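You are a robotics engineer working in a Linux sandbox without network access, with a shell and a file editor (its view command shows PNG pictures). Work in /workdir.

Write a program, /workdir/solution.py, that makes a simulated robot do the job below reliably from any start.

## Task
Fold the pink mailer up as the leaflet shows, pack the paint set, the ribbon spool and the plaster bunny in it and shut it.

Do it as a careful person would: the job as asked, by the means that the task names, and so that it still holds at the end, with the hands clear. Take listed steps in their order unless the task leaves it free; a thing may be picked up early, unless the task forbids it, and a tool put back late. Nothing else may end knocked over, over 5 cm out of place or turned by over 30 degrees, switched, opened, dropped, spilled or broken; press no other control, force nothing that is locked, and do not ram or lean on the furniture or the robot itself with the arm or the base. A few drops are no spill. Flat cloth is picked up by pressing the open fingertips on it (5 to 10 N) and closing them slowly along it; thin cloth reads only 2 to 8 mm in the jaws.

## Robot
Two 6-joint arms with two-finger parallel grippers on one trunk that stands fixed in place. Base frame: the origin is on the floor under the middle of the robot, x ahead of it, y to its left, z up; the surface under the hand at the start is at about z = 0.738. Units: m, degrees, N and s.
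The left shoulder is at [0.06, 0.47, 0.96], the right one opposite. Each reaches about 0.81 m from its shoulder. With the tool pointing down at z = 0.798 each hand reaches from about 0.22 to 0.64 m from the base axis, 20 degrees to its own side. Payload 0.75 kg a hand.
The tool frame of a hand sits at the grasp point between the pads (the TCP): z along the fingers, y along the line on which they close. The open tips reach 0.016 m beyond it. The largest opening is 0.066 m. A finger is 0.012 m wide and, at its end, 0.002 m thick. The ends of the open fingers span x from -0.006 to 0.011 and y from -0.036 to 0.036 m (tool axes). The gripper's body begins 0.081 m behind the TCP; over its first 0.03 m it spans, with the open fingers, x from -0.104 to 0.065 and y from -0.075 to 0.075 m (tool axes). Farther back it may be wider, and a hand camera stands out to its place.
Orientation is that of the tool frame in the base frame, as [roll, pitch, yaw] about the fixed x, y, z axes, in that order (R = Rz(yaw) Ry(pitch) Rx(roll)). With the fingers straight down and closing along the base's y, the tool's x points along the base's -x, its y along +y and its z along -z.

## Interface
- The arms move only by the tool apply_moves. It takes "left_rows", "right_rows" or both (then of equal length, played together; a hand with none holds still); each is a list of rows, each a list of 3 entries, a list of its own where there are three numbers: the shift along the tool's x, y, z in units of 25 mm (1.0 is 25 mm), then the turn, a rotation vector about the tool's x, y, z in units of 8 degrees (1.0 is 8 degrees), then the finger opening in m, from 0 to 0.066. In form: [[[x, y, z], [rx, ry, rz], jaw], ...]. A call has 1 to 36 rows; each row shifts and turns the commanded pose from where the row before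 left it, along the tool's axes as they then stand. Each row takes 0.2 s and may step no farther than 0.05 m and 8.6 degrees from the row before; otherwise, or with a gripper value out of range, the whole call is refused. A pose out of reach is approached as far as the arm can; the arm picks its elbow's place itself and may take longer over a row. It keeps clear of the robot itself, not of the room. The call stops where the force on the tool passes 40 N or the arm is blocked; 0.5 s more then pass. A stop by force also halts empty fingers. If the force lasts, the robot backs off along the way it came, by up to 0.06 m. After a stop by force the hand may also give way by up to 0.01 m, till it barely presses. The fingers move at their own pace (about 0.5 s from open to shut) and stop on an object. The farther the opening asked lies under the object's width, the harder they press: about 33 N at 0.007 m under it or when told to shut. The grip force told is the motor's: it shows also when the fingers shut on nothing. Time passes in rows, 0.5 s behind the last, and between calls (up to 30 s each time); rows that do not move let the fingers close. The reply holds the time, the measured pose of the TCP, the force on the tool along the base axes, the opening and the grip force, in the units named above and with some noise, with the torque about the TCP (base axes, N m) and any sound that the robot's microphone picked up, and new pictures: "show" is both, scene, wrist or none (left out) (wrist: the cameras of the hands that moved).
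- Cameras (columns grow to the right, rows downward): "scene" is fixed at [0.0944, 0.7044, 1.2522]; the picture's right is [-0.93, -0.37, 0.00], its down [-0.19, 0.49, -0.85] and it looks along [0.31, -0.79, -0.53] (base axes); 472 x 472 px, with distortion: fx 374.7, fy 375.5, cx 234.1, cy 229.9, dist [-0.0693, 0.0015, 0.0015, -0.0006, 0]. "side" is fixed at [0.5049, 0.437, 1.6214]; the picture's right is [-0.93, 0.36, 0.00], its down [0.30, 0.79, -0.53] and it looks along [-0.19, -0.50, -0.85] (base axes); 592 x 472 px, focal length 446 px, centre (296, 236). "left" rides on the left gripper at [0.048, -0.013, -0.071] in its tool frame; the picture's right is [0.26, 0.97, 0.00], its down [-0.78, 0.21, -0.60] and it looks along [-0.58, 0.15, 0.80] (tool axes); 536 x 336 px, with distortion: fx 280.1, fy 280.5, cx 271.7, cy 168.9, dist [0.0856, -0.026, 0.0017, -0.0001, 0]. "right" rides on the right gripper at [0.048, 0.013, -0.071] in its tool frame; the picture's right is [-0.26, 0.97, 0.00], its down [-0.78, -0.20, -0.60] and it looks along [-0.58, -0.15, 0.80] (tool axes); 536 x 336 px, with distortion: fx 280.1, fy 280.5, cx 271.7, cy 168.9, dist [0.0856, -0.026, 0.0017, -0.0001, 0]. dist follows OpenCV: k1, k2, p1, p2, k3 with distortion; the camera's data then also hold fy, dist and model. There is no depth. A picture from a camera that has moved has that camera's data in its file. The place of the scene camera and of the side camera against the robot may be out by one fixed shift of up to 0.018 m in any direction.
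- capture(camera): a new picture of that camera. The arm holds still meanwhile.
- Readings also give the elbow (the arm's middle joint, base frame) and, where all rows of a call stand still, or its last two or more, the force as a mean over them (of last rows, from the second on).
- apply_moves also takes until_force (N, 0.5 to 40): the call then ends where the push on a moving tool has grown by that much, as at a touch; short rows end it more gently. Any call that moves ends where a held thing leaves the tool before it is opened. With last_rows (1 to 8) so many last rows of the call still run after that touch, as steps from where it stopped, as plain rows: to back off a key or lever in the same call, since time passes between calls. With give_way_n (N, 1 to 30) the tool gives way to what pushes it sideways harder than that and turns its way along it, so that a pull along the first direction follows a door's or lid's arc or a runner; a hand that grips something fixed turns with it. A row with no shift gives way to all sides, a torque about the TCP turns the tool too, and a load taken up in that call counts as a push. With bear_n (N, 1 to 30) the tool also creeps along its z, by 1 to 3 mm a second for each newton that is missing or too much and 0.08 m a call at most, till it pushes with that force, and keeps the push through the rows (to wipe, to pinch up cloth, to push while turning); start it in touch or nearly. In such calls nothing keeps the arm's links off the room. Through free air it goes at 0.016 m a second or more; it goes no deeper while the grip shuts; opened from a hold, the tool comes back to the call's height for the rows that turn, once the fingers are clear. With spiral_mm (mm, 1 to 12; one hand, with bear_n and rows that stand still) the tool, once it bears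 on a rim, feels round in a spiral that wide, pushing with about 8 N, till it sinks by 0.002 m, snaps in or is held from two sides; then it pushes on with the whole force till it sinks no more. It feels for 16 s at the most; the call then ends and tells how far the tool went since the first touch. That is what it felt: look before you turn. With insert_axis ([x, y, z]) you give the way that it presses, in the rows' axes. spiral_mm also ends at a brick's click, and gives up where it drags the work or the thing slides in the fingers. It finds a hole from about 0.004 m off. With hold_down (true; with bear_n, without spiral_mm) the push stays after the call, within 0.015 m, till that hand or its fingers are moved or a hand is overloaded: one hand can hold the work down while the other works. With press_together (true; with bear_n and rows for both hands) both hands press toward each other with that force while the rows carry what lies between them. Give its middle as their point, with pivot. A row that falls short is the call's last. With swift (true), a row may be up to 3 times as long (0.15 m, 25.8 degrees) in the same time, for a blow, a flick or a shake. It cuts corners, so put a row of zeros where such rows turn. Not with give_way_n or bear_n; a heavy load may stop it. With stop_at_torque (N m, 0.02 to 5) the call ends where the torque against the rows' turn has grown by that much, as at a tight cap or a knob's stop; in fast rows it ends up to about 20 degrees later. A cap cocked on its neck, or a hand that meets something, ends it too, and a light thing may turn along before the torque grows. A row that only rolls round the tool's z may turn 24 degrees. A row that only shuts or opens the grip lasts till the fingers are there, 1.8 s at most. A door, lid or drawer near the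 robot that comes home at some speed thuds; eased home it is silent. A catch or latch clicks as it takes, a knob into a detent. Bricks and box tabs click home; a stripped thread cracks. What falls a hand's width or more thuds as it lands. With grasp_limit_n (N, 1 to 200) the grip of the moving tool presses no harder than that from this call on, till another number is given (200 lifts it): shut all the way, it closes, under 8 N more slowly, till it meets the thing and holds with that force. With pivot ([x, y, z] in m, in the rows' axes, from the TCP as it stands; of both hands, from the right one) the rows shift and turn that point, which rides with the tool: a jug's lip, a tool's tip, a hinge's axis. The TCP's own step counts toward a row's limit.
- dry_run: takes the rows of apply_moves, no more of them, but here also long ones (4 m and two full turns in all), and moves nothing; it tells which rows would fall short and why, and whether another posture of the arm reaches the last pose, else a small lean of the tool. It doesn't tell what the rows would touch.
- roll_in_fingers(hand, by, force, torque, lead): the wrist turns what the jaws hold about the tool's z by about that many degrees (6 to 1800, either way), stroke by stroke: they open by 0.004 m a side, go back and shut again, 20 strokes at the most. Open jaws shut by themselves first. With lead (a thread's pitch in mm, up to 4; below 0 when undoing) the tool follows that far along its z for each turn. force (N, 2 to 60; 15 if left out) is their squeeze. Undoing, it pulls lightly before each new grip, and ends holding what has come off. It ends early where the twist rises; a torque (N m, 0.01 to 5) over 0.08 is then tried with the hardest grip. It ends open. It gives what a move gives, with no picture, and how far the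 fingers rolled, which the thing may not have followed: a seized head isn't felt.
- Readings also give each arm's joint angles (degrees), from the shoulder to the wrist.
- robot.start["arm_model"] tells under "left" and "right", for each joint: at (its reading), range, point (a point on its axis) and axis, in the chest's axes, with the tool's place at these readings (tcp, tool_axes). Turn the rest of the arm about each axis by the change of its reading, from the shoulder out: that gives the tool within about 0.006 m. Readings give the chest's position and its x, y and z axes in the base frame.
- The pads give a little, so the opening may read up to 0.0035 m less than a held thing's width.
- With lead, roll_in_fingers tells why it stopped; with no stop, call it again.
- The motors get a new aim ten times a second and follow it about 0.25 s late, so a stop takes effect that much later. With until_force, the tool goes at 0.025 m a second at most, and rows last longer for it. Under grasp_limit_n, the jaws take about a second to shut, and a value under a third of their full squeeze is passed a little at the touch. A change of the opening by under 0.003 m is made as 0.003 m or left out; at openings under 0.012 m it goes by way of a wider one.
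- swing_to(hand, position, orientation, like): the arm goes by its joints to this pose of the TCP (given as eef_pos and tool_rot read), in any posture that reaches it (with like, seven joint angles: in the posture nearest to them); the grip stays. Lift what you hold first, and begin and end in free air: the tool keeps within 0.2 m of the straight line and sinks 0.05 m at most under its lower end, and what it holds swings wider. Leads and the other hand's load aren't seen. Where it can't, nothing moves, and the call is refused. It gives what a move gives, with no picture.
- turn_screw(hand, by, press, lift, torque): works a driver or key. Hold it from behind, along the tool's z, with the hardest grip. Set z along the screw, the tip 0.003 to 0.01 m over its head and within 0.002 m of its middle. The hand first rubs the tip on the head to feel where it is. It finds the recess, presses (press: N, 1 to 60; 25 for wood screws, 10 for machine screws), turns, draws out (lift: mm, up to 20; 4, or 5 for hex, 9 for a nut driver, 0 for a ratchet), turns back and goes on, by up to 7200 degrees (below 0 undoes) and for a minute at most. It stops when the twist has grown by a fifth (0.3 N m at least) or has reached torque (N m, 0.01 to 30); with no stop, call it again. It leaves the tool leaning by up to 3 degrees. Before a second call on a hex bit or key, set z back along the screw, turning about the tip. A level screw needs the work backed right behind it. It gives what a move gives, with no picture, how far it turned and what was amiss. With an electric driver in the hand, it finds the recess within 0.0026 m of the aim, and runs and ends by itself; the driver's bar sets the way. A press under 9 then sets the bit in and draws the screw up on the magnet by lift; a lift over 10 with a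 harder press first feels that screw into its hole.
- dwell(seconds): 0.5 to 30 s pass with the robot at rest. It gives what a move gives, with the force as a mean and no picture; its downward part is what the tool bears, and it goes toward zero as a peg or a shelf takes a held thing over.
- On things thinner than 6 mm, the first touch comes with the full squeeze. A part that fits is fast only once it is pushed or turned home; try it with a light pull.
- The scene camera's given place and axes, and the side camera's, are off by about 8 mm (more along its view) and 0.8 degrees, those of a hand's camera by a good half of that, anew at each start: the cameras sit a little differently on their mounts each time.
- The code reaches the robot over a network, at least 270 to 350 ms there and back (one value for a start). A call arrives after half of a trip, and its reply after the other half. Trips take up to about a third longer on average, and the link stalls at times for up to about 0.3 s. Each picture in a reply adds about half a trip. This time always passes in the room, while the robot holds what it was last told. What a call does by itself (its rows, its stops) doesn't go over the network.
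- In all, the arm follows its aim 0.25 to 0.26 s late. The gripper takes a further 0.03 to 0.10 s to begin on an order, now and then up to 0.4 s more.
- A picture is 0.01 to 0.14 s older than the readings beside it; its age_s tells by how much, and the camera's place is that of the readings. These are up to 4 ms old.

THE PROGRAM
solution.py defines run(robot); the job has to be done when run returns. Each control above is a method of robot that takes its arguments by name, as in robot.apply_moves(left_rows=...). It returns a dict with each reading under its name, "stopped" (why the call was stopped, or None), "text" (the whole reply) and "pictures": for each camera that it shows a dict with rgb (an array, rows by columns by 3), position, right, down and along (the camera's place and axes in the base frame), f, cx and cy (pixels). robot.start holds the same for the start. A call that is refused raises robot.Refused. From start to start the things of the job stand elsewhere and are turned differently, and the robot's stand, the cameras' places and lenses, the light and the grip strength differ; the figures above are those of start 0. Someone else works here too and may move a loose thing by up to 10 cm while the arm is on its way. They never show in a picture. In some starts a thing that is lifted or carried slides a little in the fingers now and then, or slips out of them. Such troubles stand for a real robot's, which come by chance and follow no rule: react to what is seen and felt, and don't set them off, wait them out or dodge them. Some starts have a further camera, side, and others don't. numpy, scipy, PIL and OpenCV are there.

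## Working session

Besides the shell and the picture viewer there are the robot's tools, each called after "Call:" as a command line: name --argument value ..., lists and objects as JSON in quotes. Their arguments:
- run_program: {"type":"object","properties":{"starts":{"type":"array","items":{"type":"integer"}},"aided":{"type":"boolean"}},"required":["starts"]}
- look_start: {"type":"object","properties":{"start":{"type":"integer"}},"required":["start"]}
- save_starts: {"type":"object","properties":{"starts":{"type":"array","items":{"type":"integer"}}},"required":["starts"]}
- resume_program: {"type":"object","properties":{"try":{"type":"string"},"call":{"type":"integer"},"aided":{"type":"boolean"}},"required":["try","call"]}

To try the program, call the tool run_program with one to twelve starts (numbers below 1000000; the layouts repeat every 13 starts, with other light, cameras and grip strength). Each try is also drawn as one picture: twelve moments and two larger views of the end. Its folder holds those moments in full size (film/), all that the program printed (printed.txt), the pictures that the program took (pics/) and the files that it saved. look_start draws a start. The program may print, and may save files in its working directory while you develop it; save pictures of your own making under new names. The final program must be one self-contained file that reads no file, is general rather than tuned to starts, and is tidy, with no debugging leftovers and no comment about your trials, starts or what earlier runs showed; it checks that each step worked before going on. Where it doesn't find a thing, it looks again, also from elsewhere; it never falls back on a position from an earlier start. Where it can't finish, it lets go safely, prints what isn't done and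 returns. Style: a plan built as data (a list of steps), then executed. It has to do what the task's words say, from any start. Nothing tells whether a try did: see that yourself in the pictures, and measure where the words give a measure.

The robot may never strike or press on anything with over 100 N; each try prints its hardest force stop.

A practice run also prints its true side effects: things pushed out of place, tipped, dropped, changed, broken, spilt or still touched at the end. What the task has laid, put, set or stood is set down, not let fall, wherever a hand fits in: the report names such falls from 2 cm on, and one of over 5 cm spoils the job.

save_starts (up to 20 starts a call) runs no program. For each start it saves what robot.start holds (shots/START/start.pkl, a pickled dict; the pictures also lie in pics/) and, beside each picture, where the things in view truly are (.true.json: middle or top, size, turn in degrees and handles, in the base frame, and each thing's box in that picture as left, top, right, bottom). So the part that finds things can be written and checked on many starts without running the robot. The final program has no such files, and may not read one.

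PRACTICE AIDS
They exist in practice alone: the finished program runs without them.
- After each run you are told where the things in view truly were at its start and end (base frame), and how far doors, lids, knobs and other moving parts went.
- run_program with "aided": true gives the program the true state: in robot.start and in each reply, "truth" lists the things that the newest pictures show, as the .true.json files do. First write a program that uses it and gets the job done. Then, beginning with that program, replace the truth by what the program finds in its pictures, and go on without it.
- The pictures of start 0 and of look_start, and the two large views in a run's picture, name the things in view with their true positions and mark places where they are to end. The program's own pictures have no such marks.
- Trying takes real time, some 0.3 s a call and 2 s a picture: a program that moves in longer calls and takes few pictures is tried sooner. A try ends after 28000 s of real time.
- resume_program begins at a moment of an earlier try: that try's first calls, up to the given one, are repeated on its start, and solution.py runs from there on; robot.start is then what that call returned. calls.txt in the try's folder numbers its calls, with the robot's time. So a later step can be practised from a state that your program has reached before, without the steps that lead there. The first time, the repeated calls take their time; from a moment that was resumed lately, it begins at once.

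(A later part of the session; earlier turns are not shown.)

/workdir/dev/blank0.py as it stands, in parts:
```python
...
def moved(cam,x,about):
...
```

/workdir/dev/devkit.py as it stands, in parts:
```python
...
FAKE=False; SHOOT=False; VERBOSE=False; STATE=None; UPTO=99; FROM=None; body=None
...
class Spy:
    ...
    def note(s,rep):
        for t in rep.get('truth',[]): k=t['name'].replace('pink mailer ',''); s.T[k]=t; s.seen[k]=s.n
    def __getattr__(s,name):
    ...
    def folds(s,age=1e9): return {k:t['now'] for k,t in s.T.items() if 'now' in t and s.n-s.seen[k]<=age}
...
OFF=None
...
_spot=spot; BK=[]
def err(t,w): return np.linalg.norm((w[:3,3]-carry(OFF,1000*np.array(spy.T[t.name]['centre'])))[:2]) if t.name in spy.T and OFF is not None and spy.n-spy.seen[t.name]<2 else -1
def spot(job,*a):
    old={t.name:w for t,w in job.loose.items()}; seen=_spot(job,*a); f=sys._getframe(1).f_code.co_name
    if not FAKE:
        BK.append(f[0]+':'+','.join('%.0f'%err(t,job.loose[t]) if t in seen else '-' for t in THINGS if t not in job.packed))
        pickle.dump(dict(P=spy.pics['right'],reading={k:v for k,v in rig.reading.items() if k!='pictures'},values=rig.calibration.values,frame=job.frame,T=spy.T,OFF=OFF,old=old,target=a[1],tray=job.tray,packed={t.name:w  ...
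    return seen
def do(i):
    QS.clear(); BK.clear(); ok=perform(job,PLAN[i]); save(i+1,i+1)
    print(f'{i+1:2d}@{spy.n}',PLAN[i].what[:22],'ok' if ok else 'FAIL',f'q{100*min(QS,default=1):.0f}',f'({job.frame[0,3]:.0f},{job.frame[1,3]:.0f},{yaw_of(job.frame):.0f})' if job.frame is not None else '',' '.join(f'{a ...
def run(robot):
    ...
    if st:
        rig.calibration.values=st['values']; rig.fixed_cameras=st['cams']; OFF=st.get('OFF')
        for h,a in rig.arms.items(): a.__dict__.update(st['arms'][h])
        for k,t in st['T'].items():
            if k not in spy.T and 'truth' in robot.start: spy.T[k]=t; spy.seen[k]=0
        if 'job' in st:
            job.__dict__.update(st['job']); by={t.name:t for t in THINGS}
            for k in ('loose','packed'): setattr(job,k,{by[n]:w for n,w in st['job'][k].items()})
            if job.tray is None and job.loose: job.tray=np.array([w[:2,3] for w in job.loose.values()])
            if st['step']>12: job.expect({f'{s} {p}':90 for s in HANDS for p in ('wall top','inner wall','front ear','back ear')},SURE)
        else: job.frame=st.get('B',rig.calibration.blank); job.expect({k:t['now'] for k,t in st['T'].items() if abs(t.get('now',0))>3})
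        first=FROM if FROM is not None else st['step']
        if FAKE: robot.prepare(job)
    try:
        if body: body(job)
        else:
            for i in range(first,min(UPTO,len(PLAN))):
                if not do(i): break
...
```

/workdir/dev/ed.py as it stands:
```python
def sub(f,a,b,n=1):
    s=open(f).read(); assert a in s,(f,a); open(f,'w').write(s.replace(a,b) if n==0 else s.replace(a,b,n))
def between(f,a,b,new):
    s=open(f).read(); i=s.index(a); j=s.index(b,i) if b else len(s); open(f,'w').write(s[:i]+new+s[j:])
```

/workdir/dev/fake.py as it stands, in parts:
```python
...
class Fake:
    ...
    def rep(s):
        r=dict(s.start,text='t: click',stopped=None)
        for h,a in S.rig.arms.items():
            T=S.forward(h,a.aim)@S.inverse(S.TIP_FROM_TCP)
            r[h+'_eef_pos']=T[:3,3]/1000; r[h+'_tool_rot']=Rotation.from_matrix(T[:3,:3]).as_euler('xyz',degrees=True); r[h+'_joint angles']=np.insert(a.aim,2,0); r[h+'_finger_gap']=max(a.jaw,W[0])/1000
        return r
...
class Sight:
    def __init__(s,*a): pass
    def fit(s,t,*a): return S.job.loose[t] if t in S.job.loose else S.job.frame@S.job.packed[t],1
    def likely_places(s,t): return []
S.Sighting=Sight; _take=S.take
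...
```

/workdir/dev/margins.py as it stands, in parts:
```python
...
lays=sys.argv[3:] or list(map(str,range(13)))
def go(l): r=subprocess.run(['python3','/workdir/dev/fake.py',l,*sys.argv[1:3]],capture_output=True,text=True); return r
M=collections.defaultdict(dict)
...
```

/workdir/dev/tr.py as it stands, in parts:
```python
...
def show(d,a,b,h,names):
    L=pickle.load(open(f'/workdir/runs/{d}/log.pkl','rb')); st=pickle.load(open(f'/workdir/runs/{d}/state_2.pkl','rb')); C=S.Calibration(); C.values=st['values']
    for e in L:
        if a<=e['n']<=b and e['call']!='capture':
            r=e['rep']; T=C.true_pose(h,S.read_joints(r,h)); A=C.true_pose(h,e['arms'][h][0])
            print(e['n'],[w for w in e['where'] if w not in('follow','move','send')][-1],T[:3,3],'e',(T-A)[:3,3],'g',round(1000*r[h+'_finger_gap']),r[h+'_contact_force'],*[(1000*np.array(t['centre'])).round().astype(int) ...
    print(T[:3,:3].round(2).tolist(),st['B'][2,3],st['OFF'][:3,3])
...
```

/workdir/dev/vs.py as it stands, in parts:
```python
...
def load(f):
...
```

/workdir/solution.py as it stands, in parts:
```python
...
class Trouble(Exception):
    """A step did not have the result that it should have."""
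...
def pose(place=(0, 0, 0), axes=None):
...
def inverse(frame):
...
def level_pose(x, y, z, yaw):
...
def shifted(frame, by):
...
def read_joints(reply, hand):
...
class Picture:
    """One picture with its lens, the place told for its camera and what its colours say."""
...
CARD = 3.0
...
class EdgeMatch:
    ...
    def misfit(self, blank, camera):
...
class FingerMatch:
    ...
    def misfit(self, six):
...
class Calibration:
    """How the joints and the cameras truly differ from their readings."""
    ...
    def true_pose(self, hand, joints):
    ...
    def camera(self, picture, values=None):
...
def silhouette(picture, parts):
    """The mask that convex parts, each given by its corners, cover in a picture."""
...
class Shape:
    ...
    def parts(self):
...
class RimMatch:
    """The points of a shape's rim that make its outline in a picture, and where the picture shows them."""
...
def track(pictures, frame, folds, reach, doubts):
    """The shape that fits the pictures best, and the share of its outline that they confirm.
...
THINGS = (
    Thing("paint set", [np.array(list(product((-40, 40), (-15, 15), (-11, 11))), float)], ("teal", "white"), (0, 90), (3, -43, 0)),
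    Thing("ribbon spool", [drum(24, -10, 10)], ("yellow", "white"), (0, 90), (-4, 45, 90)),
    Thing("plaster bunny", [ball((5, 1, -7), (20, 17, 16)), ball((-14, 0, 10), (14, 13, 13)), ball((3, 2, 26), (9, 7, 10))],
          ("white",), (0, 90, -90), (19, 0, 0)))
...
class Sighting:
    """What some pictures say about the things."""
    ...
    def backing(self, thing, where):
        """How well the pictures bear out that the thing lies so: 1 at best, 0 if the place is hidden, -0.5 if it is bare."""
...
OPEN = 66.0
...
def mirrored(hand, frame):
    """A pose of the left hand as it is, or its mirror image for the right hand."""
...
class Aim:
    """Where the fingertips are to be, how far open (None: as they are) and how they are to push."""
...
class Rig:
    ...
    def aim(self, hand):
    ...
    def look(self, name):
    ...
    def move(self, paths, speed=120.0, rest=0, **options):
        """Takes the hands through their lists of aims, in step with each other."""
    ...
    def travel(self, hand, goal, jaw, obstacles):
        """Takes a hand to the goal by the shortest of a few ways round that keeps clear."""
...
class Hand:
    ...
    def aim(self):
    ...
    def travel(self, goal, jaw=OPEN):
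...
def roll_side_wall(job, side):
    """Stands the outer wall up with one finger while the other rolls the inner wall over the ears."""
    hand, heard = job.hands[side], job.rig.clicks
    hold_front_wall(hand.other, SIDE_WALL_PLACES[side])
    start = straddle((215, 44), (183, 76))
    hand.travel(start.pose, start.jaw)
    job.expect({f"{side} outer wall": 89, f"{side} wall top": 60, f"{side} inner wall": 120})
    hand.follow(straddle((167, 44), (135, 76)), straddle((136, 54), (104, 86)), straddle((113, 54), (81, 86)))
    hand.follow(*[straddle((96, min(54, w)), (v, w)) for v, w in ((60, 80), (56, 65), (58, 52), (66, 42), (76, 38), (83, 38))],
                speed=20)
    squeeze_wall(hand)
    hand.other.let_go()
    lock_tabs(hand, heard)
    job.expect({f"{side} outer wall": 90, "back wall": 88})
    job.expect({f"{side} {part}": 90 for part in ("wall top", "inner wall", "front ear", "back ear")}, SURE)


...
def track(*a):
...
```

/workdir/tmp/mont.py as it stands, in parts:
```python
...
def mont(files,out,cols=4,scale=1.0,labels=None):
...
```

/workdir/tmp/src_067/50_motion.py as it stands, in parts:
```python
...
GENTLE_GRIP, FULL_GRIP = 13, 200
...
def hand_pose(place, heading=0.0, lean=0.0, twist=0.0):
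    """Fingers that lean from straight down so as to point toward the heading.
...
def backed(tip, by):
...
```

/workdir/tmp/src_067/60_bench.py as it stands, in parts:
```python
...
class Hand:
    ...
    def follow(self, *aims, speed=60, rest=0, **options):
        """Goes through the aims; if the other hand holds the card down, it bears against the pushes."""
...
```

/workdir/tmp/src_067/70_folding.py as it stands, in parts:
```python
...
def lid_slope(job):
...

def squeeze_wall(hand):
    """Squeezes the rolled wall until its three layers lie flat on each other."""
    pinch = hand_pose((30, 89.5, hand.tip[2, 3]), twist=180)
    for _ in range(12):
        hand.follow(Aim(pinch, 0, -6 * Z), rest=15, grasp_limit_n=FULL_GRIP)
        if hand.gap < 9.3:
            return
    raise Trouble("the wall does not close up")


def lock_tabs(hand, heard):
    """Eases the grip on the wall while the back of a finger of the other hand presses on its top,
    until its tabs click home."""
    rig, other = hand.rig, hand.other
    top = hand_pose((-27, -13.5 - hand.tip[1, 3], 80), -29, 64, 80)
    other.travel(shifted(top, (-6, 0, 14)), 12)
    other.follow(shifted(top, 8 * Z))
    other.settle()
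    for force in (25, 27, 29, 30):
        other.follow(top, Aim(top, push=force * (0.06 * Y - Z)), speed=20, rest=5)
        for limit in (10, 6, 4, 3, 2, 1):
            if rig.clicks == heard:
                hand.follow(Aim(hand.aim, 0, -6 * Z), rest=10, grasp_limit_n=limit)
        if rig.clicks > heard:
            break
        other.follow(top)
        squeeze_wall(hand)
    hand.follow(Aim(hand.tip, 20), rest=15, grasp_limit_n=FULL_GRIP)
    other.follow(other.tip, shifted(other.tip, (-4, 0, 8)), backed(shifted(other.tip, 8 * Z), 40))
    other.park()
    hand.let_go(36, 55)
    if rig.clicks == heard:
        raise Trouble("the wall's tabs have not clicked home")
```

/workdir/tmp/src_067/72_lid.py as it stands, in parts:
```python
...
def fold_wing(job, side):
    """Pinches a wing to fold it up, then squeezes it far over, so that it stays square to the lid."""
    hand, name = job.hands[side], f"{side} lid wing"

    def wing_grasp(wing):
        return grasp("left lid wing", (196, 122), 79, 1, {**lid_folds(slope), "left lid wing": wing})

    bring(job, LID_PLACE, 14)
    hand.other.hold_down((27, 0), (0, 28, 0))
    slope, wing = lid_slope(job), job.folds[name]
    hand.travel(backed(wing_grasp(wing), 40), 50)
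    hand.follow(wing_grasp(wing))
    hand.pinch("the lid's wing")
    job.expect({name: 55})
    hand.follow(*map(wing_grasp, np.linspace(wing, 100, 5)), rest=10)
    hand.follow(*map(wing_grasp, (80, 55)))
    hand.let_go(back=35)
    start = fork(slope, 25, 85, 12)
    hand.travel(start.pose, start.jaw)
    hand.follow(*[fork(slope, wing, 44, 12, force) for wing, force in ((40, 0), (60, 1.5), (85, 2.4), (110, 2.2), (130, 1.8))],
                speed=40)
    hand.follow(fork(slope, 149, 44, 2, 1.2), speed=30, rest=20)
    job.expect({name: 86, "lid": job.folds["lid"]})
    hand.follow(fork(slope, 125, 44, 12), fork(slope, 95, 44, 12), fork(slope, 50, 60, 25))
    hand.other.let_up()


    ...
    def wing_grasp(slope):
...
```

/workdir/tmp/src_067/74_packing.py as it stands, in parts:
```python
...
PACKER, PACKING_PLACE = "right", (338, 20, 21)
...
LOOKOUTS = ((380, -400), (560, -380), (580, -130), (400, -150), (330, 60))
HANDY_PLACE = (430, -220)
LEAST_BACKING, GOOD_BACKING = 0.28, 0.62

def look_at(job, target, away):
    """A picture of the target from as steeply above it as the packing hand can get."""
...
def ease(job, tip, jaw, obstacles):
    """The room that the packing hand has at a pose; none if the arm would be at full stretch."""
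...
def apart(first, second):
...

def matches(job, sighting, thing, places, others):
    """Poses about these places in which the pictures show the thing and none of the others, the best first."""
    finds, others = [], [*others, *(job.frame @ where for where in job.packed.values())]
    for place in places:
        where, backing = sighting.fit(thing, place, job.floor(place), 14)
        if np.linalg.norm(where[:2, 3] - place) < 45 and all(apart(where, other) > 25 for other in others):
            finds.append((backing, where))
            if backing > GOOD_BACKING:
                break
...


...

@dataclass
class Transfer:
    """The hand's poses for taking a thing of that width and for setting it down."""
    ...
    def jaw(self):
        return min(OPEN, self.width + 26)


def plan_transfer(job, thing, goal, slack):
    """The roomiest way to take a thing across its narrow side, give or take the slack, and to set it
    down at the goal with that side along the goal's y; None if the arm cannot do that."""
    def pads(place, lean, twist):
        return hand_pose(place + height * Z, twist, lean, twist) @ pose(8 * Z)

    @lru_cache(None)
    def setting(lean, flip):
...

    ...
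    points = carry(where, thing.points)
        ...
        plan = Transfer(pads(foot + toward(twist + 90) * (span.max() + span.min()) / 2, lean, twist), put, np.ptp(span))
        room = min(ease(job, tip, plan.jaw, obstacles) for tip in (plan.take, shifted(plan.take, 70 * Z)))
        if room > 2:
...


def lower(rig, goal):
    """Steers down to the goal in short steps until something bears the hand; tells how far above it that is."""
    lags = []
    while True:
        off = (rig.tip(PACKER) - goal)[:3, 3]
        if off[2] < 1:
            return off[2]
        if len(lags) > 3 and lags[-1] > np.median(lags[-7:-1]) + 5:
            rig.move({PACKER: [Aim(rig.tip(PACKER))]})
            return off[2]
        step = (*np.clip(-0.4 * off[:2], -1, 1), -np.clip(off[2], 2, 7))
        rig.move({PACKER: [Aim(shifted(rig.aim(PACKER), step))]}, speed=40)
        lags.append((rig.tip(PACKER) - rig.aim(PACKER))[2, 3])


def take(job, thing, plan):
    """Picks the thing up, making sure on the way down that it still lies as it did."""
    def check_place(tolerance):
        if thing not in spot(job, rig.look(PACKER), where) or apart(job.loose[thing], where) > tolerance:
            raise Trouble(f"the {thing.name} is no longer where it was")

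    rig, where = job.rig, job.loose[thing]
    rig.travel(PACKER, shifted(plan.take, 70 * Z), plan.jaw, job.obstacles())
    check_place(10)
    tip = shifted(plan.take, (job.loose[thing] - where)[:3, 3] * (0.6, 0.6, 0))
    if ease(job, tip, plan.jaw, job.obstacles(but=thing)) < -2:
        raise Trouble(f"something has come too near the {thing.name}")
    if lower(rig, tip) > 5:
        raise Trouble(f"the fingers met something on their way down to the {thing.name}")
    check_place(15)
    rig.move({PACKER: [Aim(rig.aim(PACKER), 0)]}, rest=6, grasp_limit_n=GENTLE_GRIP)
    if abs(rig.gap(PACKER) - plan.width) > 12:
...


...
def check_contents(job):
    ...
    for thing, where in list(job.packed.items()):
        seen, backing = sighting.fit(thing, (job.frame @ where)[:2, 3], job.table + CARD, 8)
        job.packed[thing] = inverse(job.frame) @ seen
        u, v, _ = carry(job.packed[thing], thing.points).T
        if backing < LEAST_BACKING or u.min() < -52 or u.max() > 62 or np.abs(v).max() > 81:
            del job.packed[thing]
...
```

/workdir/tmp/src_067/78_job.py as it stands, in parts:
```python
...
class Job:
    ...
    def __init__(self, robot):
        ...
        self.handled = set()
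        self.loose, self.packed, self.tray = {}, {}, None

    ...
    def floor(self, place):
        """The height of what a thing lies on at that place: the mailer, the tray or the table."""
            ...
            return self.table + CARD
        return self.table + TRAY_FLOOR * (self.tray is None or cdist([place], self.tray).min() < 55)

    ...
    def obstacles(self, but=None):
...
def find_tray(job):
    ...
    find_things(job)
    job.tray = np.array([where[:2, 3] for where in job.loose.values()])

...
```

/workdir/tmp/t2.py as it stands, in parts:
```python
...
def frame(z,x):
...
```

View /workdir/tmp/v.png

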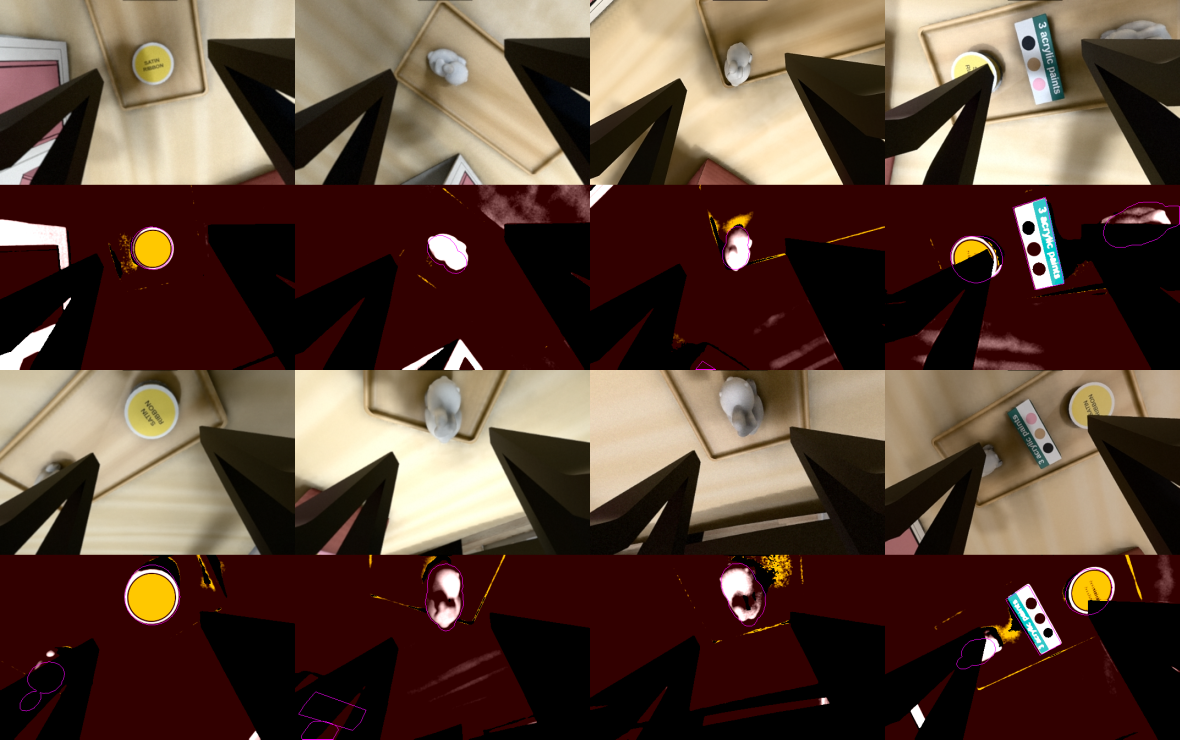

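```bash
cd /workdir && python3 - <<'E'
import sys; sys.path.insert(0,'dev')
from ed import *
f='src/74_packing.py'
sub(f,'LEAST_BACKING, GOOD_BACKING = 0.28, 0.62','BARE, FAINT, PLAIN, CERTAIN = -0.15, 0.1, 0.28, 0.62')
between(f,'def matches','@dataclass\nclass Transfer','''def matches(job, sighting, thing, places, least=PLAIN):
    """Poses about these places in which the pictures show the thing and none of the others, the best first."""
    others = [where for other, where in job.loose.items() if other is not thing]
    others += [job.frame @ where for where in job.packed.values()]
    finds = []
    for place in places:
        where = sighting.fit(thing, place, job.floor(place), 14)
        if np.linalg.norm(where[:2, 3] - place) < 45 and all(apart(where, other) > 25 for other in others):
            finds.append((sighting.backing(thing, where), where))
            if finds[-1][0] > CERTAIN:
                break
    return [where for backing, where in sorted(finds, key=lambda find: -find[0]) if backing > least]


def spot(job, sighting, thing, where, least=PLAIN):
    """Notes where a close picture shows the thing: about that pose or, if that place is bare,
    some way off. Tells whether the picture shows it."""
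    places = [where[:2, 3]]
    if sighting.backing(thing, where) < BARE:
        places += [place for place in sighting.likely_places(thing) if np.linalg.norm(place - where[:2, 3]) < 120]
    finds = matches(job, sighting, thing, places, least)
    if finds:
        job.loose[thing] = finds[0]
    return bool(finds)


def follow_others(job, sighting, thing):
    """Notes the new place of any other thing that the picture shows to have moved."""
    for other, where in list(job.loose.items()):
        if other is not thing and sighting.backing(other, where) < PLAIN:
            spot(job, sighting, other, where)


def find_things(job):
    """Looks over the tray and the table from one place after another, and closely at what may be a missing thing."""
    def missing():
        return [thing for thing in THINGS if thing not in job.loose and thing not in job.packed]

    pictures = [job.rig.look(name) for name in job.rig.fixed_cameras]
    for number, place in enumerate((*job.tray, *LOOKOUTS)):
        with suppress(Trouble):
            pictures.append(look_at(job, (*place, job.table), 330))
        if number < 2:
            continue
        sighting = Sighting(pictures, job.table)
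        for thing in missing():
            for where in matches(job, sighting, thing, sighting.likely_places(thing, 5)):
                with suppress(Trouble):
                    if spot(job, Sighting([look_at(job, where[:3, 3], 250)], job.table), thing, where):
                        break
        if not missing():
            return
    raise Trouble(f"the {missing()[0].name} is not to be seen")


def examine(job, thing):
    """Takes a close look at the thing; if it is not about where it was, it is sought anew."""
    for _ in range(2):
        if thing not in job.loose:
            find_things(job)
        sighting = Sighting([look_at(job, job.loose[thing][:3, 3], 200)], job.table)
        follow_others(job, sighting, thing)
        if spot(job, sighting, thing, job.loose.pop(thing)):
            return
    raise Trouble(f"the {thing.name} is not where it seemed to be")


''')
sub(f,'''        return min(OPEN, self.width + 26)
''','''        return min(OPEN, self.width + 26)

    @property
    def above(self):
        return shifted(self.take, 55 * Z)

    @property
    def lookout(self):
        return shifted(self.take, 40 * Z) @ pose((12, 0, -32))
''')
sub(f,"for tip in (plan.take, shifted(plan.take, 70 * Z)))","for tip in (plan.take, plan.above, plan.lookout))")
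between(f,'def lower','    rig.move({PACKER: [Aim(rig.aim(PACKER), 0)]}','''def lower(rig, goal):
    """Steers down to the goal in short steps until something bears the hand; tells how far above it that is."""
    lags = []
    while (off := (rig.tip(PACKER) - goal)[:3, 3])[2] > 1:
        usual = np.median(lags[3:][-6:]) if len(lags) > 3 else 4
        step = (*np.clip(-0.4 * off[:2], -1, 1), -np.clip(off[2], 2, 7))
        rig.move({PACKER: [Aim(shifted(rig.aim(PACKER), step))]}, speed=40)
        lags.append((rig.tip(PACKER) - rig.aim(PACKER))[2, 3])
        if lags[-1] > usual + 5:
            rig.move({PACKER: [Aim(rig.tip(PACKER))]})
            return (rig.aim(PACKER) - goal)[2, 3]
    return off[2]


def take(job, thing, plan):
    """Picks the thing up, making sure on the way down that it still lies as it did."""
    rig, where = job.rig, job.loose[thing]
    rig.travel(PACKER, plan.lookout, plan.jaw, job.obstacles())
    sighting = Sighting([rig.look(PACKER)], job.table)
    follow_others(job, sighting, thing)
    spot(job, sighting, thing, where, FAINT)
    if apart(job.loose[thing], where) > 10 or sighting.backing(thing, where) < BARE:
        raise Trouble(f"the {thing.name} is no longer where it was")
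    above, tip = (shifted(tip, (job.loose[thing] - where)[:3, 3] * (0.6, 0.6, 0)) for tip in (plan.above, plan.take))
    if ease(job, tip, plan.jaw, job.obstacles(but=thing)) < -2:
        raise Trouble(f"something has come too near the {thing.name}")
    rig.move({PACKER: [Aim(above)]}, speed=50)
    if lower(rig, tip) > 5:
        raise Trouble(f"the fingers met something on their way down to the {thing.name}")
''')
sub(f,'''        seen, backing = sighting.fit(thing, (job.frame @ where)[:2, 3], job.table + CARD, 8)
''','''        seen = sighting.fit(thing, (job.frame @ where)[:2, 3], job.table + CARD, 8)
''')
sub(f,"if backing < LEAST_BACKING or","if sighting.backing(thing, seen) < PLAIN or")
f='src/78_job.py'
sub(f,"self.loose, self.packed, self.tray = {}, {}, None","self.loose, self.packed, self.tray = {}, {}, []")
sub(f,"(self.tray is None or cdist","(not self.tray or cdist")
sub(f,"job.tray = np.array([where[:2, 3] for where in job.loose.values()])","job.tray = [where[:2, 3] for where in job.loose.values()]")
f='dev/devkit.py'
between(f,'def spot(job,*a):','def do(i):','''def spot(job,s,t,where,*a):
    old={t.name:w for t,w in job.loose.items()}; old[t.name]=where; ok=_spot(job,s,t,where,*a); f=sys._getframe(1).f_code.co_name
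    if not FAKE and (ok or f!='follow_others'):
        BK.append(f[0].replace('f','o' if 'oth' in f else 'f')+t.name[-5]+(':%.0f/%.0f'%(err(t,job.loose[t]),100*s.backing(t,job.loose[t])) if ok else ':-/%.0f'%(100*s.backing(t,where))))
        pickle.dump(dict(P=spy.pics['right'],reading={k:v for k,v in rig.reading.items() if k!='pictures'},values=rig.calibration.values,frame=job.frame,T=spy.T,OFF=OFF,old=old,target=where,tray=job.tray,packed={t.name:w for t,w in job.packed.items()},f=f),open(f'spot_{spy.n}.pkl','wb'))
    return ok
''')
sub(f,"            if job.tray is None and job.loose: job.tray=np.array([w[:2,3] for w in job.loose.values()])\n","            job.tray=list(job.tray if job.tray is not None else [w[:2,3] for w in job.loose.values()])\n")
f='dev/fake.py'
sub(f,"    def fit(s,t,*a): return S.job.loose[t] if t in S.job.loose else S.job.frame@S.job.packed[t],1\n","    def fit(s,t,*a): return S.job.frame@S.job.packed[t] if t in S.job.packed else s.loose[t]\n    def backing(s,*a): return 1\n")
sub(f,"    def __init__(s,*a): pass\n    def fit","    def __init__(s,*a): s.loose=dict(S.job.loose)\n    def fit")
E
./mk; for l in 0 1 2 4 5 6 7 8 9 10 12; do echo $l; done | xargs -P2 -I{} sh -c 'Q=1 python3 dev/fake.py {} 17 19 2>&1 | cut -c1-170 | sed "s/\[.*//"  | tr "\n" " "; echo'; diff <(sed -n '1,/dev only/p' runs/065_start4/solution.py) <(cat tmp/src_067/[1-7]*) | grep -v -i -E 'thing|sight|plan' | head -120
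```

```text
PLAN paint set lean 0.0  PLAN ribbon spool lean 0.0  PLAN plaster bunny lean 0.0  layout 0 calls 109 real 4s 
PLAN paint set lean 0.0  PLAN ribbon spool lean 0.0  PLAN plaster bunny lean 0.0  layout 1 calls 109 real 4s 
PLAN paint set lean 0.0  PLAN ribbon spool lean 0.0  PLAN plaster bunny lean 0.0  layout 4 calls 109 real 4s 
PLAN paint set lean 0.0  PLAN ribbon spool lean 0.0  PLAN plaster bunny lean 0.0  layout 2 calls 108 real 4s 
PLAN paint set lean 0.0  PLAN ribbon spool lean 0.0  PLAN plaster bunny lean 0.0  layout 5 calls 109 real 5s 
PLAN paint set lean 24.0  PLAN ribbon spool lean 16.0  layout 6 calls 79 CRASH ValueError('all the input array dimensions except for the concatenation axis must match exactly, but along dimension 1, the array at index 0 has s 
PLAN paint set lean 0.0  PLAN ribbon spool lean 0.0  PLAN plaster bunny lean 0.0  layout 7 calls 109 real 4s 
PLAN paint set lean 0.0  PLAN ribbon spool lean 0.0  PLAN plaster bunny lean 0.0  layout 8 calls 108 real 4s 
PLAN paint set lean 0.0  PLAN ribbon spool lean 0.0  PLAN plaster bunny lean 0.0  layout 9 calls 109 real 4s 
PLAN paint set lean 0.0  PLAN ribbon spool lean 0.0  PLAN plaster bunny lean 0.0  layout 10 calls 109 real 4s 
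PLAN paint set lean 0.0  PLAN ribbon spool lean 0.0  PLAN plaster bunny lean 0.0  layout 12 calls 109 real 3s 
16a17
> from scipy.spatial.distance import cdist
498c499
< PLATFORM_FRONT, PLATFORM_END, PLATFORM_TOP = 170.0, 610.0, 833.0
---
> PLATFORM_FRONT, PLATFORM_END, PLATFORM_TOP = 163.0, 610.0, 826.0
742,743c743,744
---
750c751
---
760c761
<         return where, (backing(where, evidences) - spill) / (backing(where, shown) + 200)
---
>         return where, (backing(where, evidences) - spill) / (max(backing(where, shown), 1000) + 200)
935c936,937
<             room.append(off_platform(forward(hand, joints + give(hand, joints, aim.push)), gaps[hand]))
---
>             commanded = forward(hand, joints + give(hand, joints, aim.push))
>             room += [off_platform(tip, gaps[hand]) for tip in (aim.pose, commanded)]
1278c1280
< SIDE_WALL_PLACES = {"left": (388, -35, 0), "right": (388, 35, 0)}
---
> SIDE_WALL_PLACES = {"left": (396, -35, 0), "right": (396, 40, 0)}
1469c1471,1472
<     job.expect({f"{side} outer wall": 90, f"{side} wall top": 90, f"{side} inner wall": 90, "back wall": 88})
---
>     job.expect({f"{side} outer wall": 90, "back wall": 88})
>     job.expect({f"{side} {part}": 90 for part in ("wall top", "inner wall", "front ear", "back ear")}, SURE)
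1509c1512
< LID_PLACE, SHUTTING_PLACE = (356, 15, 0), (366, 60, 12)
---
> LID_PLACE, SHUTTING_PLACE = (356, 15, 0), (370, 58, 12)
1626c1629,1630
< LEAST_BACKING = 0.28
---
> HANDY_PLACE = (430, -220)
> LEAST_BACKING, GOOD_BACKING = 0.28, 0.62
1646a1651,1678
> def apart(first, second):
>     return np.linalg.norm((first - second)[:2, 3])
> 
> 
>     finds, others = [], [*others, *(job.frame @ where for where in job.packed.values())]
>     for place in places:
>         if np.linalg.norm(where[:2, 3] - place) < 45 and all(apart(where, other) > 25 for other in others):
>             finds.append((backing, where))
>             if backing > GOOD_BACKING:
>                 break
>     return [where for backing, where in sorted(finds, key=lambda find: -find[0]) if backing > LEAST_BACKING]
> 
> 
> def spot(job, picture, target):
>     job.loose.update(seen)
>     return seen
> 
> 
1648c1680,1683
---
>     def missing():
> 
1650d1684
1656,1662c1690,1695
<             where, backing = max(finds, key=lambda find: find[1], default=(None, 0))
<             if backing > LEAST_BACKING:
<         if not missing:
---
>                 with suppress(Trouble):
>                         break
>         if not missing():
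1664c1697
<     raise Trouble(f"the {missing[0].name} is not to be seen")
---
>     raise Trouble(f"the {missing()[0].name} is not to be seen")
1668c1701
---
1672,1676c1705,1707
<         if backing > LEAST_BACKING:
<             return where
---
>             return
1692,1695d1722
<     @property
<     def lookout(self):
<         return shifted(self.take, 40 * Z) @ pose((30, 0, -55))
< 
1706c1733
<         return put, min(ease(job, shifted(put, lift * Z), narrowest + 6, card) for lift in (0, 45, 95))
---
>         return put, min(ease(job, shifted(put, lift * Z), narrowest + 6, obstacles) for lift in (0, 45, 95))
1708c1735
---
1716c1743
<         if np.ptp(span) > narrowest + slack or put_room < -1 or score + 10 < best[0]:
---
>         if np.ptp(span) > min(narrowest + slack, OPEN - 10) or put_room < -3 or score + 10 < best[0]:
1719c1746
---
1733c1760
<         if len(lags) > 3 and lags[-1] > min(lags[-4:]) + 4.5:
---
>         if len(lags) > 3 and lags[-1] > np.median(lags[-7:-1]) + 5:
1741a1769,1773
>     def check_place(tolerance):
> 
1743,1748c1775,1779
<     if backing < LEAST_BACKING / 2 or distance(seen, where)[0] > 12:
---
>     check_place(10)
1750a1782
>     check_place(15)
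1787,1789c1819,1832
<     for place in sorted(job.vacated, key=lambda place: np.linalg.norm(place - SHOULDER[PACKER][:2])):
---
>     """Clear places on the tray and on the table between it and where the flat mailer lay, the handiest first."""
>     blank = carry(job.rig.calibration.blank, np.insert(OUTLINE, 2, 0, axis=1))[:, :2]
>     sides = ConvexHull(np.vstack([blank, job.tray])).equations
>     grid = WORK_AREA[::10, ::10].reshape(-1, 2)
>     bare = ((grid @ sides[:, :2].T + sides[:, 2]).max(1) < -15) & (cdist(grid, job.tray).min(1) > 100)
>     places = np.vstack([job.tray, grid[bare]])
>     return sorted(places[clear], key=lambda place: np.linalg.norm(place - HANDY_PLACE))
```

```bash
cd /workdir && python3 - <<'E'
import sys; sys.path.insert(0,'dev')
from ed import *
sub('dev/devkit.py',"job.tray=list(job.tray if job.tray is not None else","job.tray=list(job.tray if job.tray is not None and len(job.tray) else")
E
cat > dev/rollstat.py <<'E'
"""rollstat.py runs..: state of each side wall at the end of the roll and through the squeezes"""
import sys,glob,pickle,numpy as np; sys.path.insert(0,'/workdir')
import solution as S
for run in sys.argv[1:]:
  for d in sorted(glob.glob(f'/workdir/runs/{run}_*'),key=lambda d:int(d.split('start')[-1].split('_')[0])):
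    L=pickle.load(open(d+'/log.pkl','rb')); sf=sorted(glob.glob(d+'/state_*.pkl'))
    if not sf: continue
    st=pickle.load(open(sf[-1],'rb')); C=S.Calibration(); C.values=st['values']; T={}; cur=None
    def state(e,h):
        m=T['pink mailer']; B=st['OFF']@S.level_pose(*(1000*np.array(m['centre'])-[0,0,1.5]),m['yaw']+90)
        tip=S.mirrored(h,S.inverse(B)@C.true_pose(h,S.read_joints(e['rep'],h)))
        return [round(T[f'pink mailer {h} {p}']['now']) for p in('outer wall','wall top','inner wall')],tip[1:3,3].round().astype(int).tolist(),round(1000*e['rep'][h+'_finger_gap'],1),e['rep'][h+'_grasp_force']
    prev=None; rows=[]
    for e in L:
        w=e['where']; sq='squeeze_wall' in w and 'lock_tabs' not in w
        if sq and cur is None:
            h='right' if T['pink mailer left outer wall']['now']<10 else 'left'; cur=[h,state(prev,h)]; rows.append(cur)
        for t in e['rep'].get('truth',[]): T[t['name']]=t
        if sq: cur.append(state(e,h))
        else: cur=None
        if 'lock_tabs' in w and 'click' in e['rep']['text'] and rows: rows[-1][0]+=f'+{e["n"]-last}'
        if sq: last=e['n']
        prev=e
    for r in rows: print(d.split('/')[-1][4:].replace('start',''),r[0][0]+r[0].lstrip('rightlef'),*r[1][:3],'>',*r[2][:3],*(('>',len(r)-2,*r[-1][:3]) if len(r)>3 else ()),'F',round(r[-1][3]))
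E
./mk; python3 dev/rollstat.py 065 067 | tr -d ','; Q=1 python3 dev/fake.py 6 17 19 2>&1 | cut -c1-170
```

```text
0 r+10 [90 26 116] [82 48] 26.4 > [90 30 116] [83 48] 24.4 > 6 [90 56 123] [90 48] 8.1 F 33
0 l+9 [90 9 135] [85 38] 20.3 > [90 9 122] [91 36] 7.8 F 28
1 r+10 [90 11 116] [82 47] 25.9 > [90 11 116] [83 47] 23.8 > 6 [90 11 122] [91 47] 7.8 F 28
1 l+9 [90 22 136] [84 39] 20.0 > [90 57 123] [90 39] 8.0 F 29
2 r+13 [90 25 117] [81 49] 25.8 > [90 30 116] [82 49] 23.8 > 6 [90 54 123] [89 49] 8.4 F 30
2 l+11 [90 24 135] [85 36] 20.6 > [90 58 121] [91 34] 8.1 F 29
3 r+13 [90 24 117] [79 51] 25.8 > [90 28 116] [80 52] 24.3 > 6 [90 51 124] [87 52] 9.2 F 33
3 l+11 [90 22 136] [87 37] 20.9 > [90 58 122] [93 35] 8.0 F 28
4 r+9 [90 31 112] [81 49] 25.8 > [90 31 114] [81 49] 24.7 > 6 [90 52 124] [89 49] 8.7 F 28
4 l+11 [90 23 135] [84 37] 20.5 > [90 58 121] [90 35] 8.0 F 28
5 r+13 [90 24 118] [82 49] 26.3 > [90 28 117] [84 49] 24.3 > 6 [90 53 124] [90 49] 8.7 F 33
5 l+11 [90 24 135] [84 37] 20.4 > [90 58 121] [90 35] 8.1 F 28
6 r+13 [90 34 105] [82 55] 23.7 > [90 29 112] [84 55] 21.8 > 8 [90 51 124] [89 55] 8.6 F 33
6 l+8 [90 21 136] [83 38] 20.8 > [90 58 122] [89 38] 8.0 F 28
7 r+9 [90 28 118] [84 48] 24.6 > [90 33 117] [86 47] 22.4 > 5 [90 53 123] [92 47] 9.0 F 23
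7 l [90 9 135] [85 38] 19.3 > [90 9 124] [90 38] 9.0 F 23
7 l+11 [90 50 123] [90 36] 13.4 > [90 59 120] [90 35] 8.1 F 23
8 r+10 [90 25 118] [81 49] 25.7 > [90 30 117] [82 49] 23.8 > 6 [90 55 123] [89 49] 8.2 F 31
8 l+10 [90 20 137] [86 38] 21.5 > [90 58 122] [92 37] 8.2 F 26
11 r+12 [89 32 111] [81 48] 26.9 > [90 31 114] [82 49] 25.2 > 6 [90 52 123] [89 48] 9.2 F 22
11 l+11 [90 40 128] [86 35] 15.4 > [90 59 121] [89 33] 8.1 F 26
12 r+10 [90 25 117] [83 49] 26.3 > [90 29 116] [84 50] 24.4 > 6 [90 52 124] [91 49] 8.7 F 30
12 l+10 [90 22 136] [83 36] 21.3 > [90 58 122] [90 33] 8.1 F 28
10 r+10 [89 32 111] [80 51] 25.2 > [90 30 114] [81 51] 24.0 > 7 [90 55 123] [88 51] 8.2 F 27
10 l+9 [32 22 136] [86 37] 20.9 > [32 58 121] [92 34] 8.0 F 29
11 r+13 [89 32 112] [82 49] 24.6 > [90 32 114] [84 49] 23.5 > 6 [90 56 123] [91 48] 7.8 F 32
11 l+11 [90 27 134] [84 36] 19.9 > [90 59 121] [89 33] 8.1 F 31
13 r [90 26 113] [82 53] 26.0 > [90 26 114] [82 55] 25.3 > 12 [90 48 123] [89 54] 10.4 F 13
13 r+13 [90 35 112] [84 52] 21.9 > [90 36 115] [85 52] 19.9 > 5 [90 51 123] [89 52] 9.3 F 21
13 l+11 [90 19 137] [85 40] 20.5 > [90 40 129] [88 40] 13.5 > 2 [90 57 122] [91 40] 8.2 F 21
14 r+13 [90 34 105] [82 55] 24.3 > [89 29 112] [83 56] 22.6 > 8 [90 49 124] [89 55] 9.2 F 28
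14 l [89 98 63] [85 37] 20.7 > [89 96 67] [86 37] 18.9 > 12 [89 84 83] [87 37] 16.5 F 22
14 l [89 87 79] [88 42] 16.1 > [89 85 82] [88 42] 15.3 > 12 [90 74 98] [88 42] 12.4 F 28
14 l+10 [89 77 94] [88 37] 14.9 > [90 74 106] [91 37] 8.4 F 28
15 r+12 [90 29 113] [82 53] 23.4 > [90 29 115] [83 54] 21.9 > 7 [90 51 124] [89 54] 8.8 F 30
15 l [89 98 64] [86 38] 19.6 > [89 94 69] [86 38] 18.3 > 12 [89 84 84] [87 39] 16.1 F 20
15 l [90 62 56] [87 70] 13.9 > [80 70 45] [101 74] 0.0 > 3 [60 58 45] [101 76] 0.0 F 26
15 l+7 [89 85 81] [88 43] 15.6 > [89 84 84] [88 43] 14.8 > 12 [90 76 104] [91 43] 8.5 F 24
16 r+11 [90 32 113] [79 47] 26.0 > [90 33 115] [80 47] 24.0 > 6 [90 58 122] [87 47] 8.0 F 26
16 l+9 [90 32 132] [89 36] 17.3 > [90 58 121] [93 35] 8.0 F 22
18 r+13 [90 22 116] [82 53] 25.8 > [90 24 115] [82 54] 24.9 > 9 [90 51 124] [90 53] 8.7 F 33
18 l+9 [90 25 135] [84 35] 20.6 > [90 59 121] [90 33] 8.1 F 24
19 r+12 [89 37 105] [83 52] 24.1 > [89 33 112] [84 53] 22.1 > 8 [90 54 123] [90 52] 8.8 F 20
19 l+8 [90 24 135] [83 39] 19.3 > [90 50 126] [89 39] 9.9 > 2 [90 59 121] [89 39] 8.1 F 20
21 r+12 [90 10 116] [82 52] 24.8 > [90 10 116] [82 53] 23.8 > 7 [90 10 124] [89 52] 8.9 F 32
21 l+11 [90 24 135] [85 33] 21.8 > [90 59 121] [91 30] 8.3 F 25
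25 r+30 [90 7 118] [84 54] 22.6 > [90 7 117] [86 54] 20.9 > 6 [90 7 124] [91 54] 9.1 F 27
25 l [89 98 64] [85 38] 19.7 > [89 95 68] [85 38] 18.5 > 12 [89 83 84] [87 38] 16.1 F 22
25 l+10 [89 83 84] [86 40] 15.6 > [90 69 111] [89 41] 8.4 F 23
PLAN paint set lean 24.0 [ 28.  66.  37.  15.  56. 147.] [  63.   41.   89.  -27.   35. -114.] [359. -18.]
PLAN ribbon spool lean 16.0 [ 36.  66.  36.   6.  63. -13.] [ 60.  55.  59.  16.  57. -56.] [317.  63.]
PLAN plaster bunny lean 34.0 [ 29.  68.  36. -18.  46.  38.] [ 40.  37. 102.   1.   7.   2.] [ 473. -117.]
PLAN plaster bunny lean 0.0 [  40.   50.   67.    1.   64. -148.] [  59.   59.   48.    1.   73. -139.] [356.  27.]
layout 6 calls 130 real 5s
```

```bash
cd /workdir && python3 - <<'E'
import sys; sys.path.insert(0,'dev')
from ed import *
f='src/70_folding.py'
between(f,'def squeeze_wall','def lock_tabs','''def squeeze_wall(hand):
    """Squeezes the rolled wall, for as long as it yields, until its three layers lie flat on each other."""
    pinch, gaps = hand_pose((30, 89.5, hand.tip[2, 3]), twist=180), []
    while len(gaps) < 12 or gaps[-1] < gaps[-12] - 0.5:
        hand.follow(Aim(pinch, 0, -6 * Z), rest=15, grasp_limit_n=FULL_GRIP)
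        gaps.append(hand.gap)
        if hand.gap < 4:
            raise Trouble("the wall has slipped out of the fingers")
        if hand.gap < 9.3:
            return
    raise Trouble("the wall does not close up")


''')
f='src/72_lid.py'
sub(f,'''    slope, wing = lid_slope(job), job.folds[name]
    hand.travel(backed(wing_grasp(wing), 40), 50)''','''    slope, wing = lid_slope(job), job.folds[name] + 15
    hand.travel(backed(wing_grasp(wing), 40), 56)''')
E
./mk; ls dev; ls runs/067_start16/shot_*; for l in 12 8 5; do F=1 python3 dev/fake.py $l 15 16 2>&1 | grep -E 'wing_grasp|let_go|layout|things' | cut -c1-200; done
```

```text
berth.py
blank0.py
design.py
devkit.py
ed.py
exp.py
exp1.py
exp_back.py
exp_back2.py
exp_half.py
exphead.py
fake.py
kin0.py
layouts.py
lg.py
lib0.py
margins.py
old70.py
rollstat.py
sp.py
tab.py
tb.py
tr.py
vi.py
vis0.py
vs.py
vt.py
runs/067_start16/shot_101.pkl
runs/067_start16/shot_110.pkl
runs/067_start16/shot_166.pkl
runs/067_start16/shot_178.pkl
runs/067_start16/shot_220.pkl
runs/067_start16/shot_228.pkl
runs/067_start16/shot_448.pkl
runs/067_start16/shot_455.pkl
runs/067_start16/shot_in1_734.pkl
runs/067_start16/shot_in2_780.pkl
VET fold_wing hand.follow(*map(wing_grasp, np.linspace(wing, 1 | l:LLW.f=-4@7 /17
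VET fold_wing hand.follow(*map(wing_grasp, (80, 55))) | l:LLW.f=-5@5 /7
VET fold_wing hand.follow(*map(wing_grasp, np.linspace(wing, 1 | r:RLW.f=-4@7 /17
VET fold_wing hand.follow(*map(wing_grasp, (80, 55))) | r:RLW.f=-5@5 /7
layout 12 calls 36 real 2s
VET fold_wing hand.follow(*map(wing_grasp, np.linspace(wing, 1 | l:LLW.f=-4@7 /17
VET fold_wing hand.follow(*map(wing_grasp, (80, 55))) | l:LLW.f=-5@5 /7
VET fold_wing hand.follow(*map(wing_grasp, np.linspace(wing, 1 | r:RLW.f=-4@7 /17
VET fold_wing hand.follow(*map(wing_grasp, (80, 55))) | r:RLW.f=-5@5 /7
VET fold_wing hand.travel(start.pose, start.jaw) | things=18@12 /14
VET fold_wing hand.follow(*[fork(slope, wing, 44, 12, force) f | things=18@0 r:RLW.f=-4@8 /16
VET fold_wing hand.follow(fork(slope, 125, 44, 12), fork(slope | r:RLW.f=-4@1 things=22@7 /8
VET stand_back rig.travel(self.name, place, OPEN, self.job.obst | things=22@0 /17
layout 8 calls 36 real 2s
VET fold_wing hand.follow(*map(wing_grasp, np.linspace(wing, 1 | l:LLW.f=-4@7 /17
VET fold_wing hand.follow(*map(wing_grasp, (80, 55))) | l:LLW.f=-5@5 /7
VET fold_wing hand.follow(*map(wing_grasp, np.linspace(wing, 1 | r:RLW.f=-4@7 /17
VET fold_wing hand.follow(*map(wing_grasp, (80, 55))) | r:RLW.f=-5@5 /7
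layout 5 calls 36 real 2s
```

```bash
cd /workdir && cat dev/vt.py | head -40; python3 - <<'E'
import sys,pickle,numpy as np,cv2; sys.path[:0]=['/workdir','tmp']
import solution as S
from mont import mont
d=pickle.load(open('runs/067_start16/shot_228.pkl','rb')); C=S.Calibration(); C.values=d['values']; ims=[]
P=[]
for n,q in d['P']:
    p=S.Picture(n,q,d['reading']); p.camera=C.camera(p); P.append(p)
sh,q=S.track(P,d['frame'],d['folds'],12,d['doubts']); print(q)
for p in P:
    m=S.RimMatch(p,sh); r=np.abs(m.misfit(sh))<2; print(p.name,m.expected,len(m.pixels),r.sum())
    a=p.rgb.copy(); cv2.drawContours(a,cv2.findContours(S.silhouette(p,sh.parts()),cv2.RETR_LIST,cv2.CHAIN_APPROX_NONE)[0],-1,(0,0,255),1)
    for (x,y),g in zip(m.pixels,r): cv2.circle(a,(int(x),int(y)),2,(0,255,0) if g else (255,0,0),-1)
    ims+=[a,np.uint8(p.pink[...,None]*[255,100,200]+p.dark[...,None]*[0,0,90])]
mont(ims[::2]+ims[1::2],'tmp/v.png',len(P),.62)
E
```

```text
"""vt.py glob [cams] [reach] [wide]: tracker against truth on saved shots"""
import sys,glob,pickle,time; sys.path[:0]=['/workdir','/workdir/dev','/workdir/tmp']
import numpy as np, solution as S, cv2
from design import ab
np.set_printoptions(precision=1,suppress=True)
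def load(f,cams=('scene','side','left','right')):
    d=pickle.load(open(f,'rb')); C=S.Calibration(); C.values=d['values']; P=[]
    for n,p in d['P']:
        if n in cams: P.append(S.Picture(n,p,d['reading'])); P[-1].camera=C.camera(P[-1])
    return d,P
def draw(P,shape,out='/workdir/tmp/r.png'):
    from mont import mont
    ims=[]
    for p in P:
        im=p.rgb.copy(); m=S.RimMatch(p,shape)
        cv2.drawContours(im,cv2.findContours(S.silhouette(p,shape.parts()),cv2.RETR_LIST,1)[0],-1,(0,0,255),1)
        for q,e in zip(m.pixels,m.misfit(shape)): cv2.circle(im,tuple(np.round(q).astype(int).tolist()),1,(0,255,0) if abs(e)<2 else (255,0,0),-1)
        ims.append(im)
    mont(ims,out,2,1.0)
if __name__=='__main__':
    cams=sys.argv[2].split(',') if len(sys.argv)>2 and sys.argv[2] else ('scene','side','left','right'); reach=float(sys.argv[3]) if len(sys.argv)>3 else 15
    rng=np.random.default_rng(1)
    for f in sorted(glob.glob('/workdir/runs/'+sys.argv[1]),key=lambda f:(f.split('/')[-2],int(f.split('_')[-1][:-4]))):
        d,P=load(f,cams); B=d['B']; true=d['true']
        doubts={n:(4 if abs(true.get(n,0))>3 else 1) for n in S.CREASES}
        if true.get('back wall',0)>3: doubts.update({'back wall':8,'lid':8})
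        folds={n:true.get(n,0)+rng.normal()*doubts[n]*0.7 for n in S.CREASES}
        t=time.time(); sh,q=S.track(P,B@S.level_pose(*rng.normal(size=2)*reach*.8,0,rng.normal()*reach/3),folds,reach,doubts)
        E=S.inverse(B)@sh.frame
        print(f.split('runs/')[1][4:-4],f'q{q:.2f}',np.r_[E[:2,3],S.yaw_of(E)],' '.join(f'{ab(n)}{a-true.get(n,0):+.0f}' for n,a in sh.folds.items() if abs(a-true.get(n,0))>2.5),f'{time.time()-t:.1f}s')
0.5330948121645797
scene 249 163 152
side 297 168 142
left 9 1 1
right 3 3 3
```

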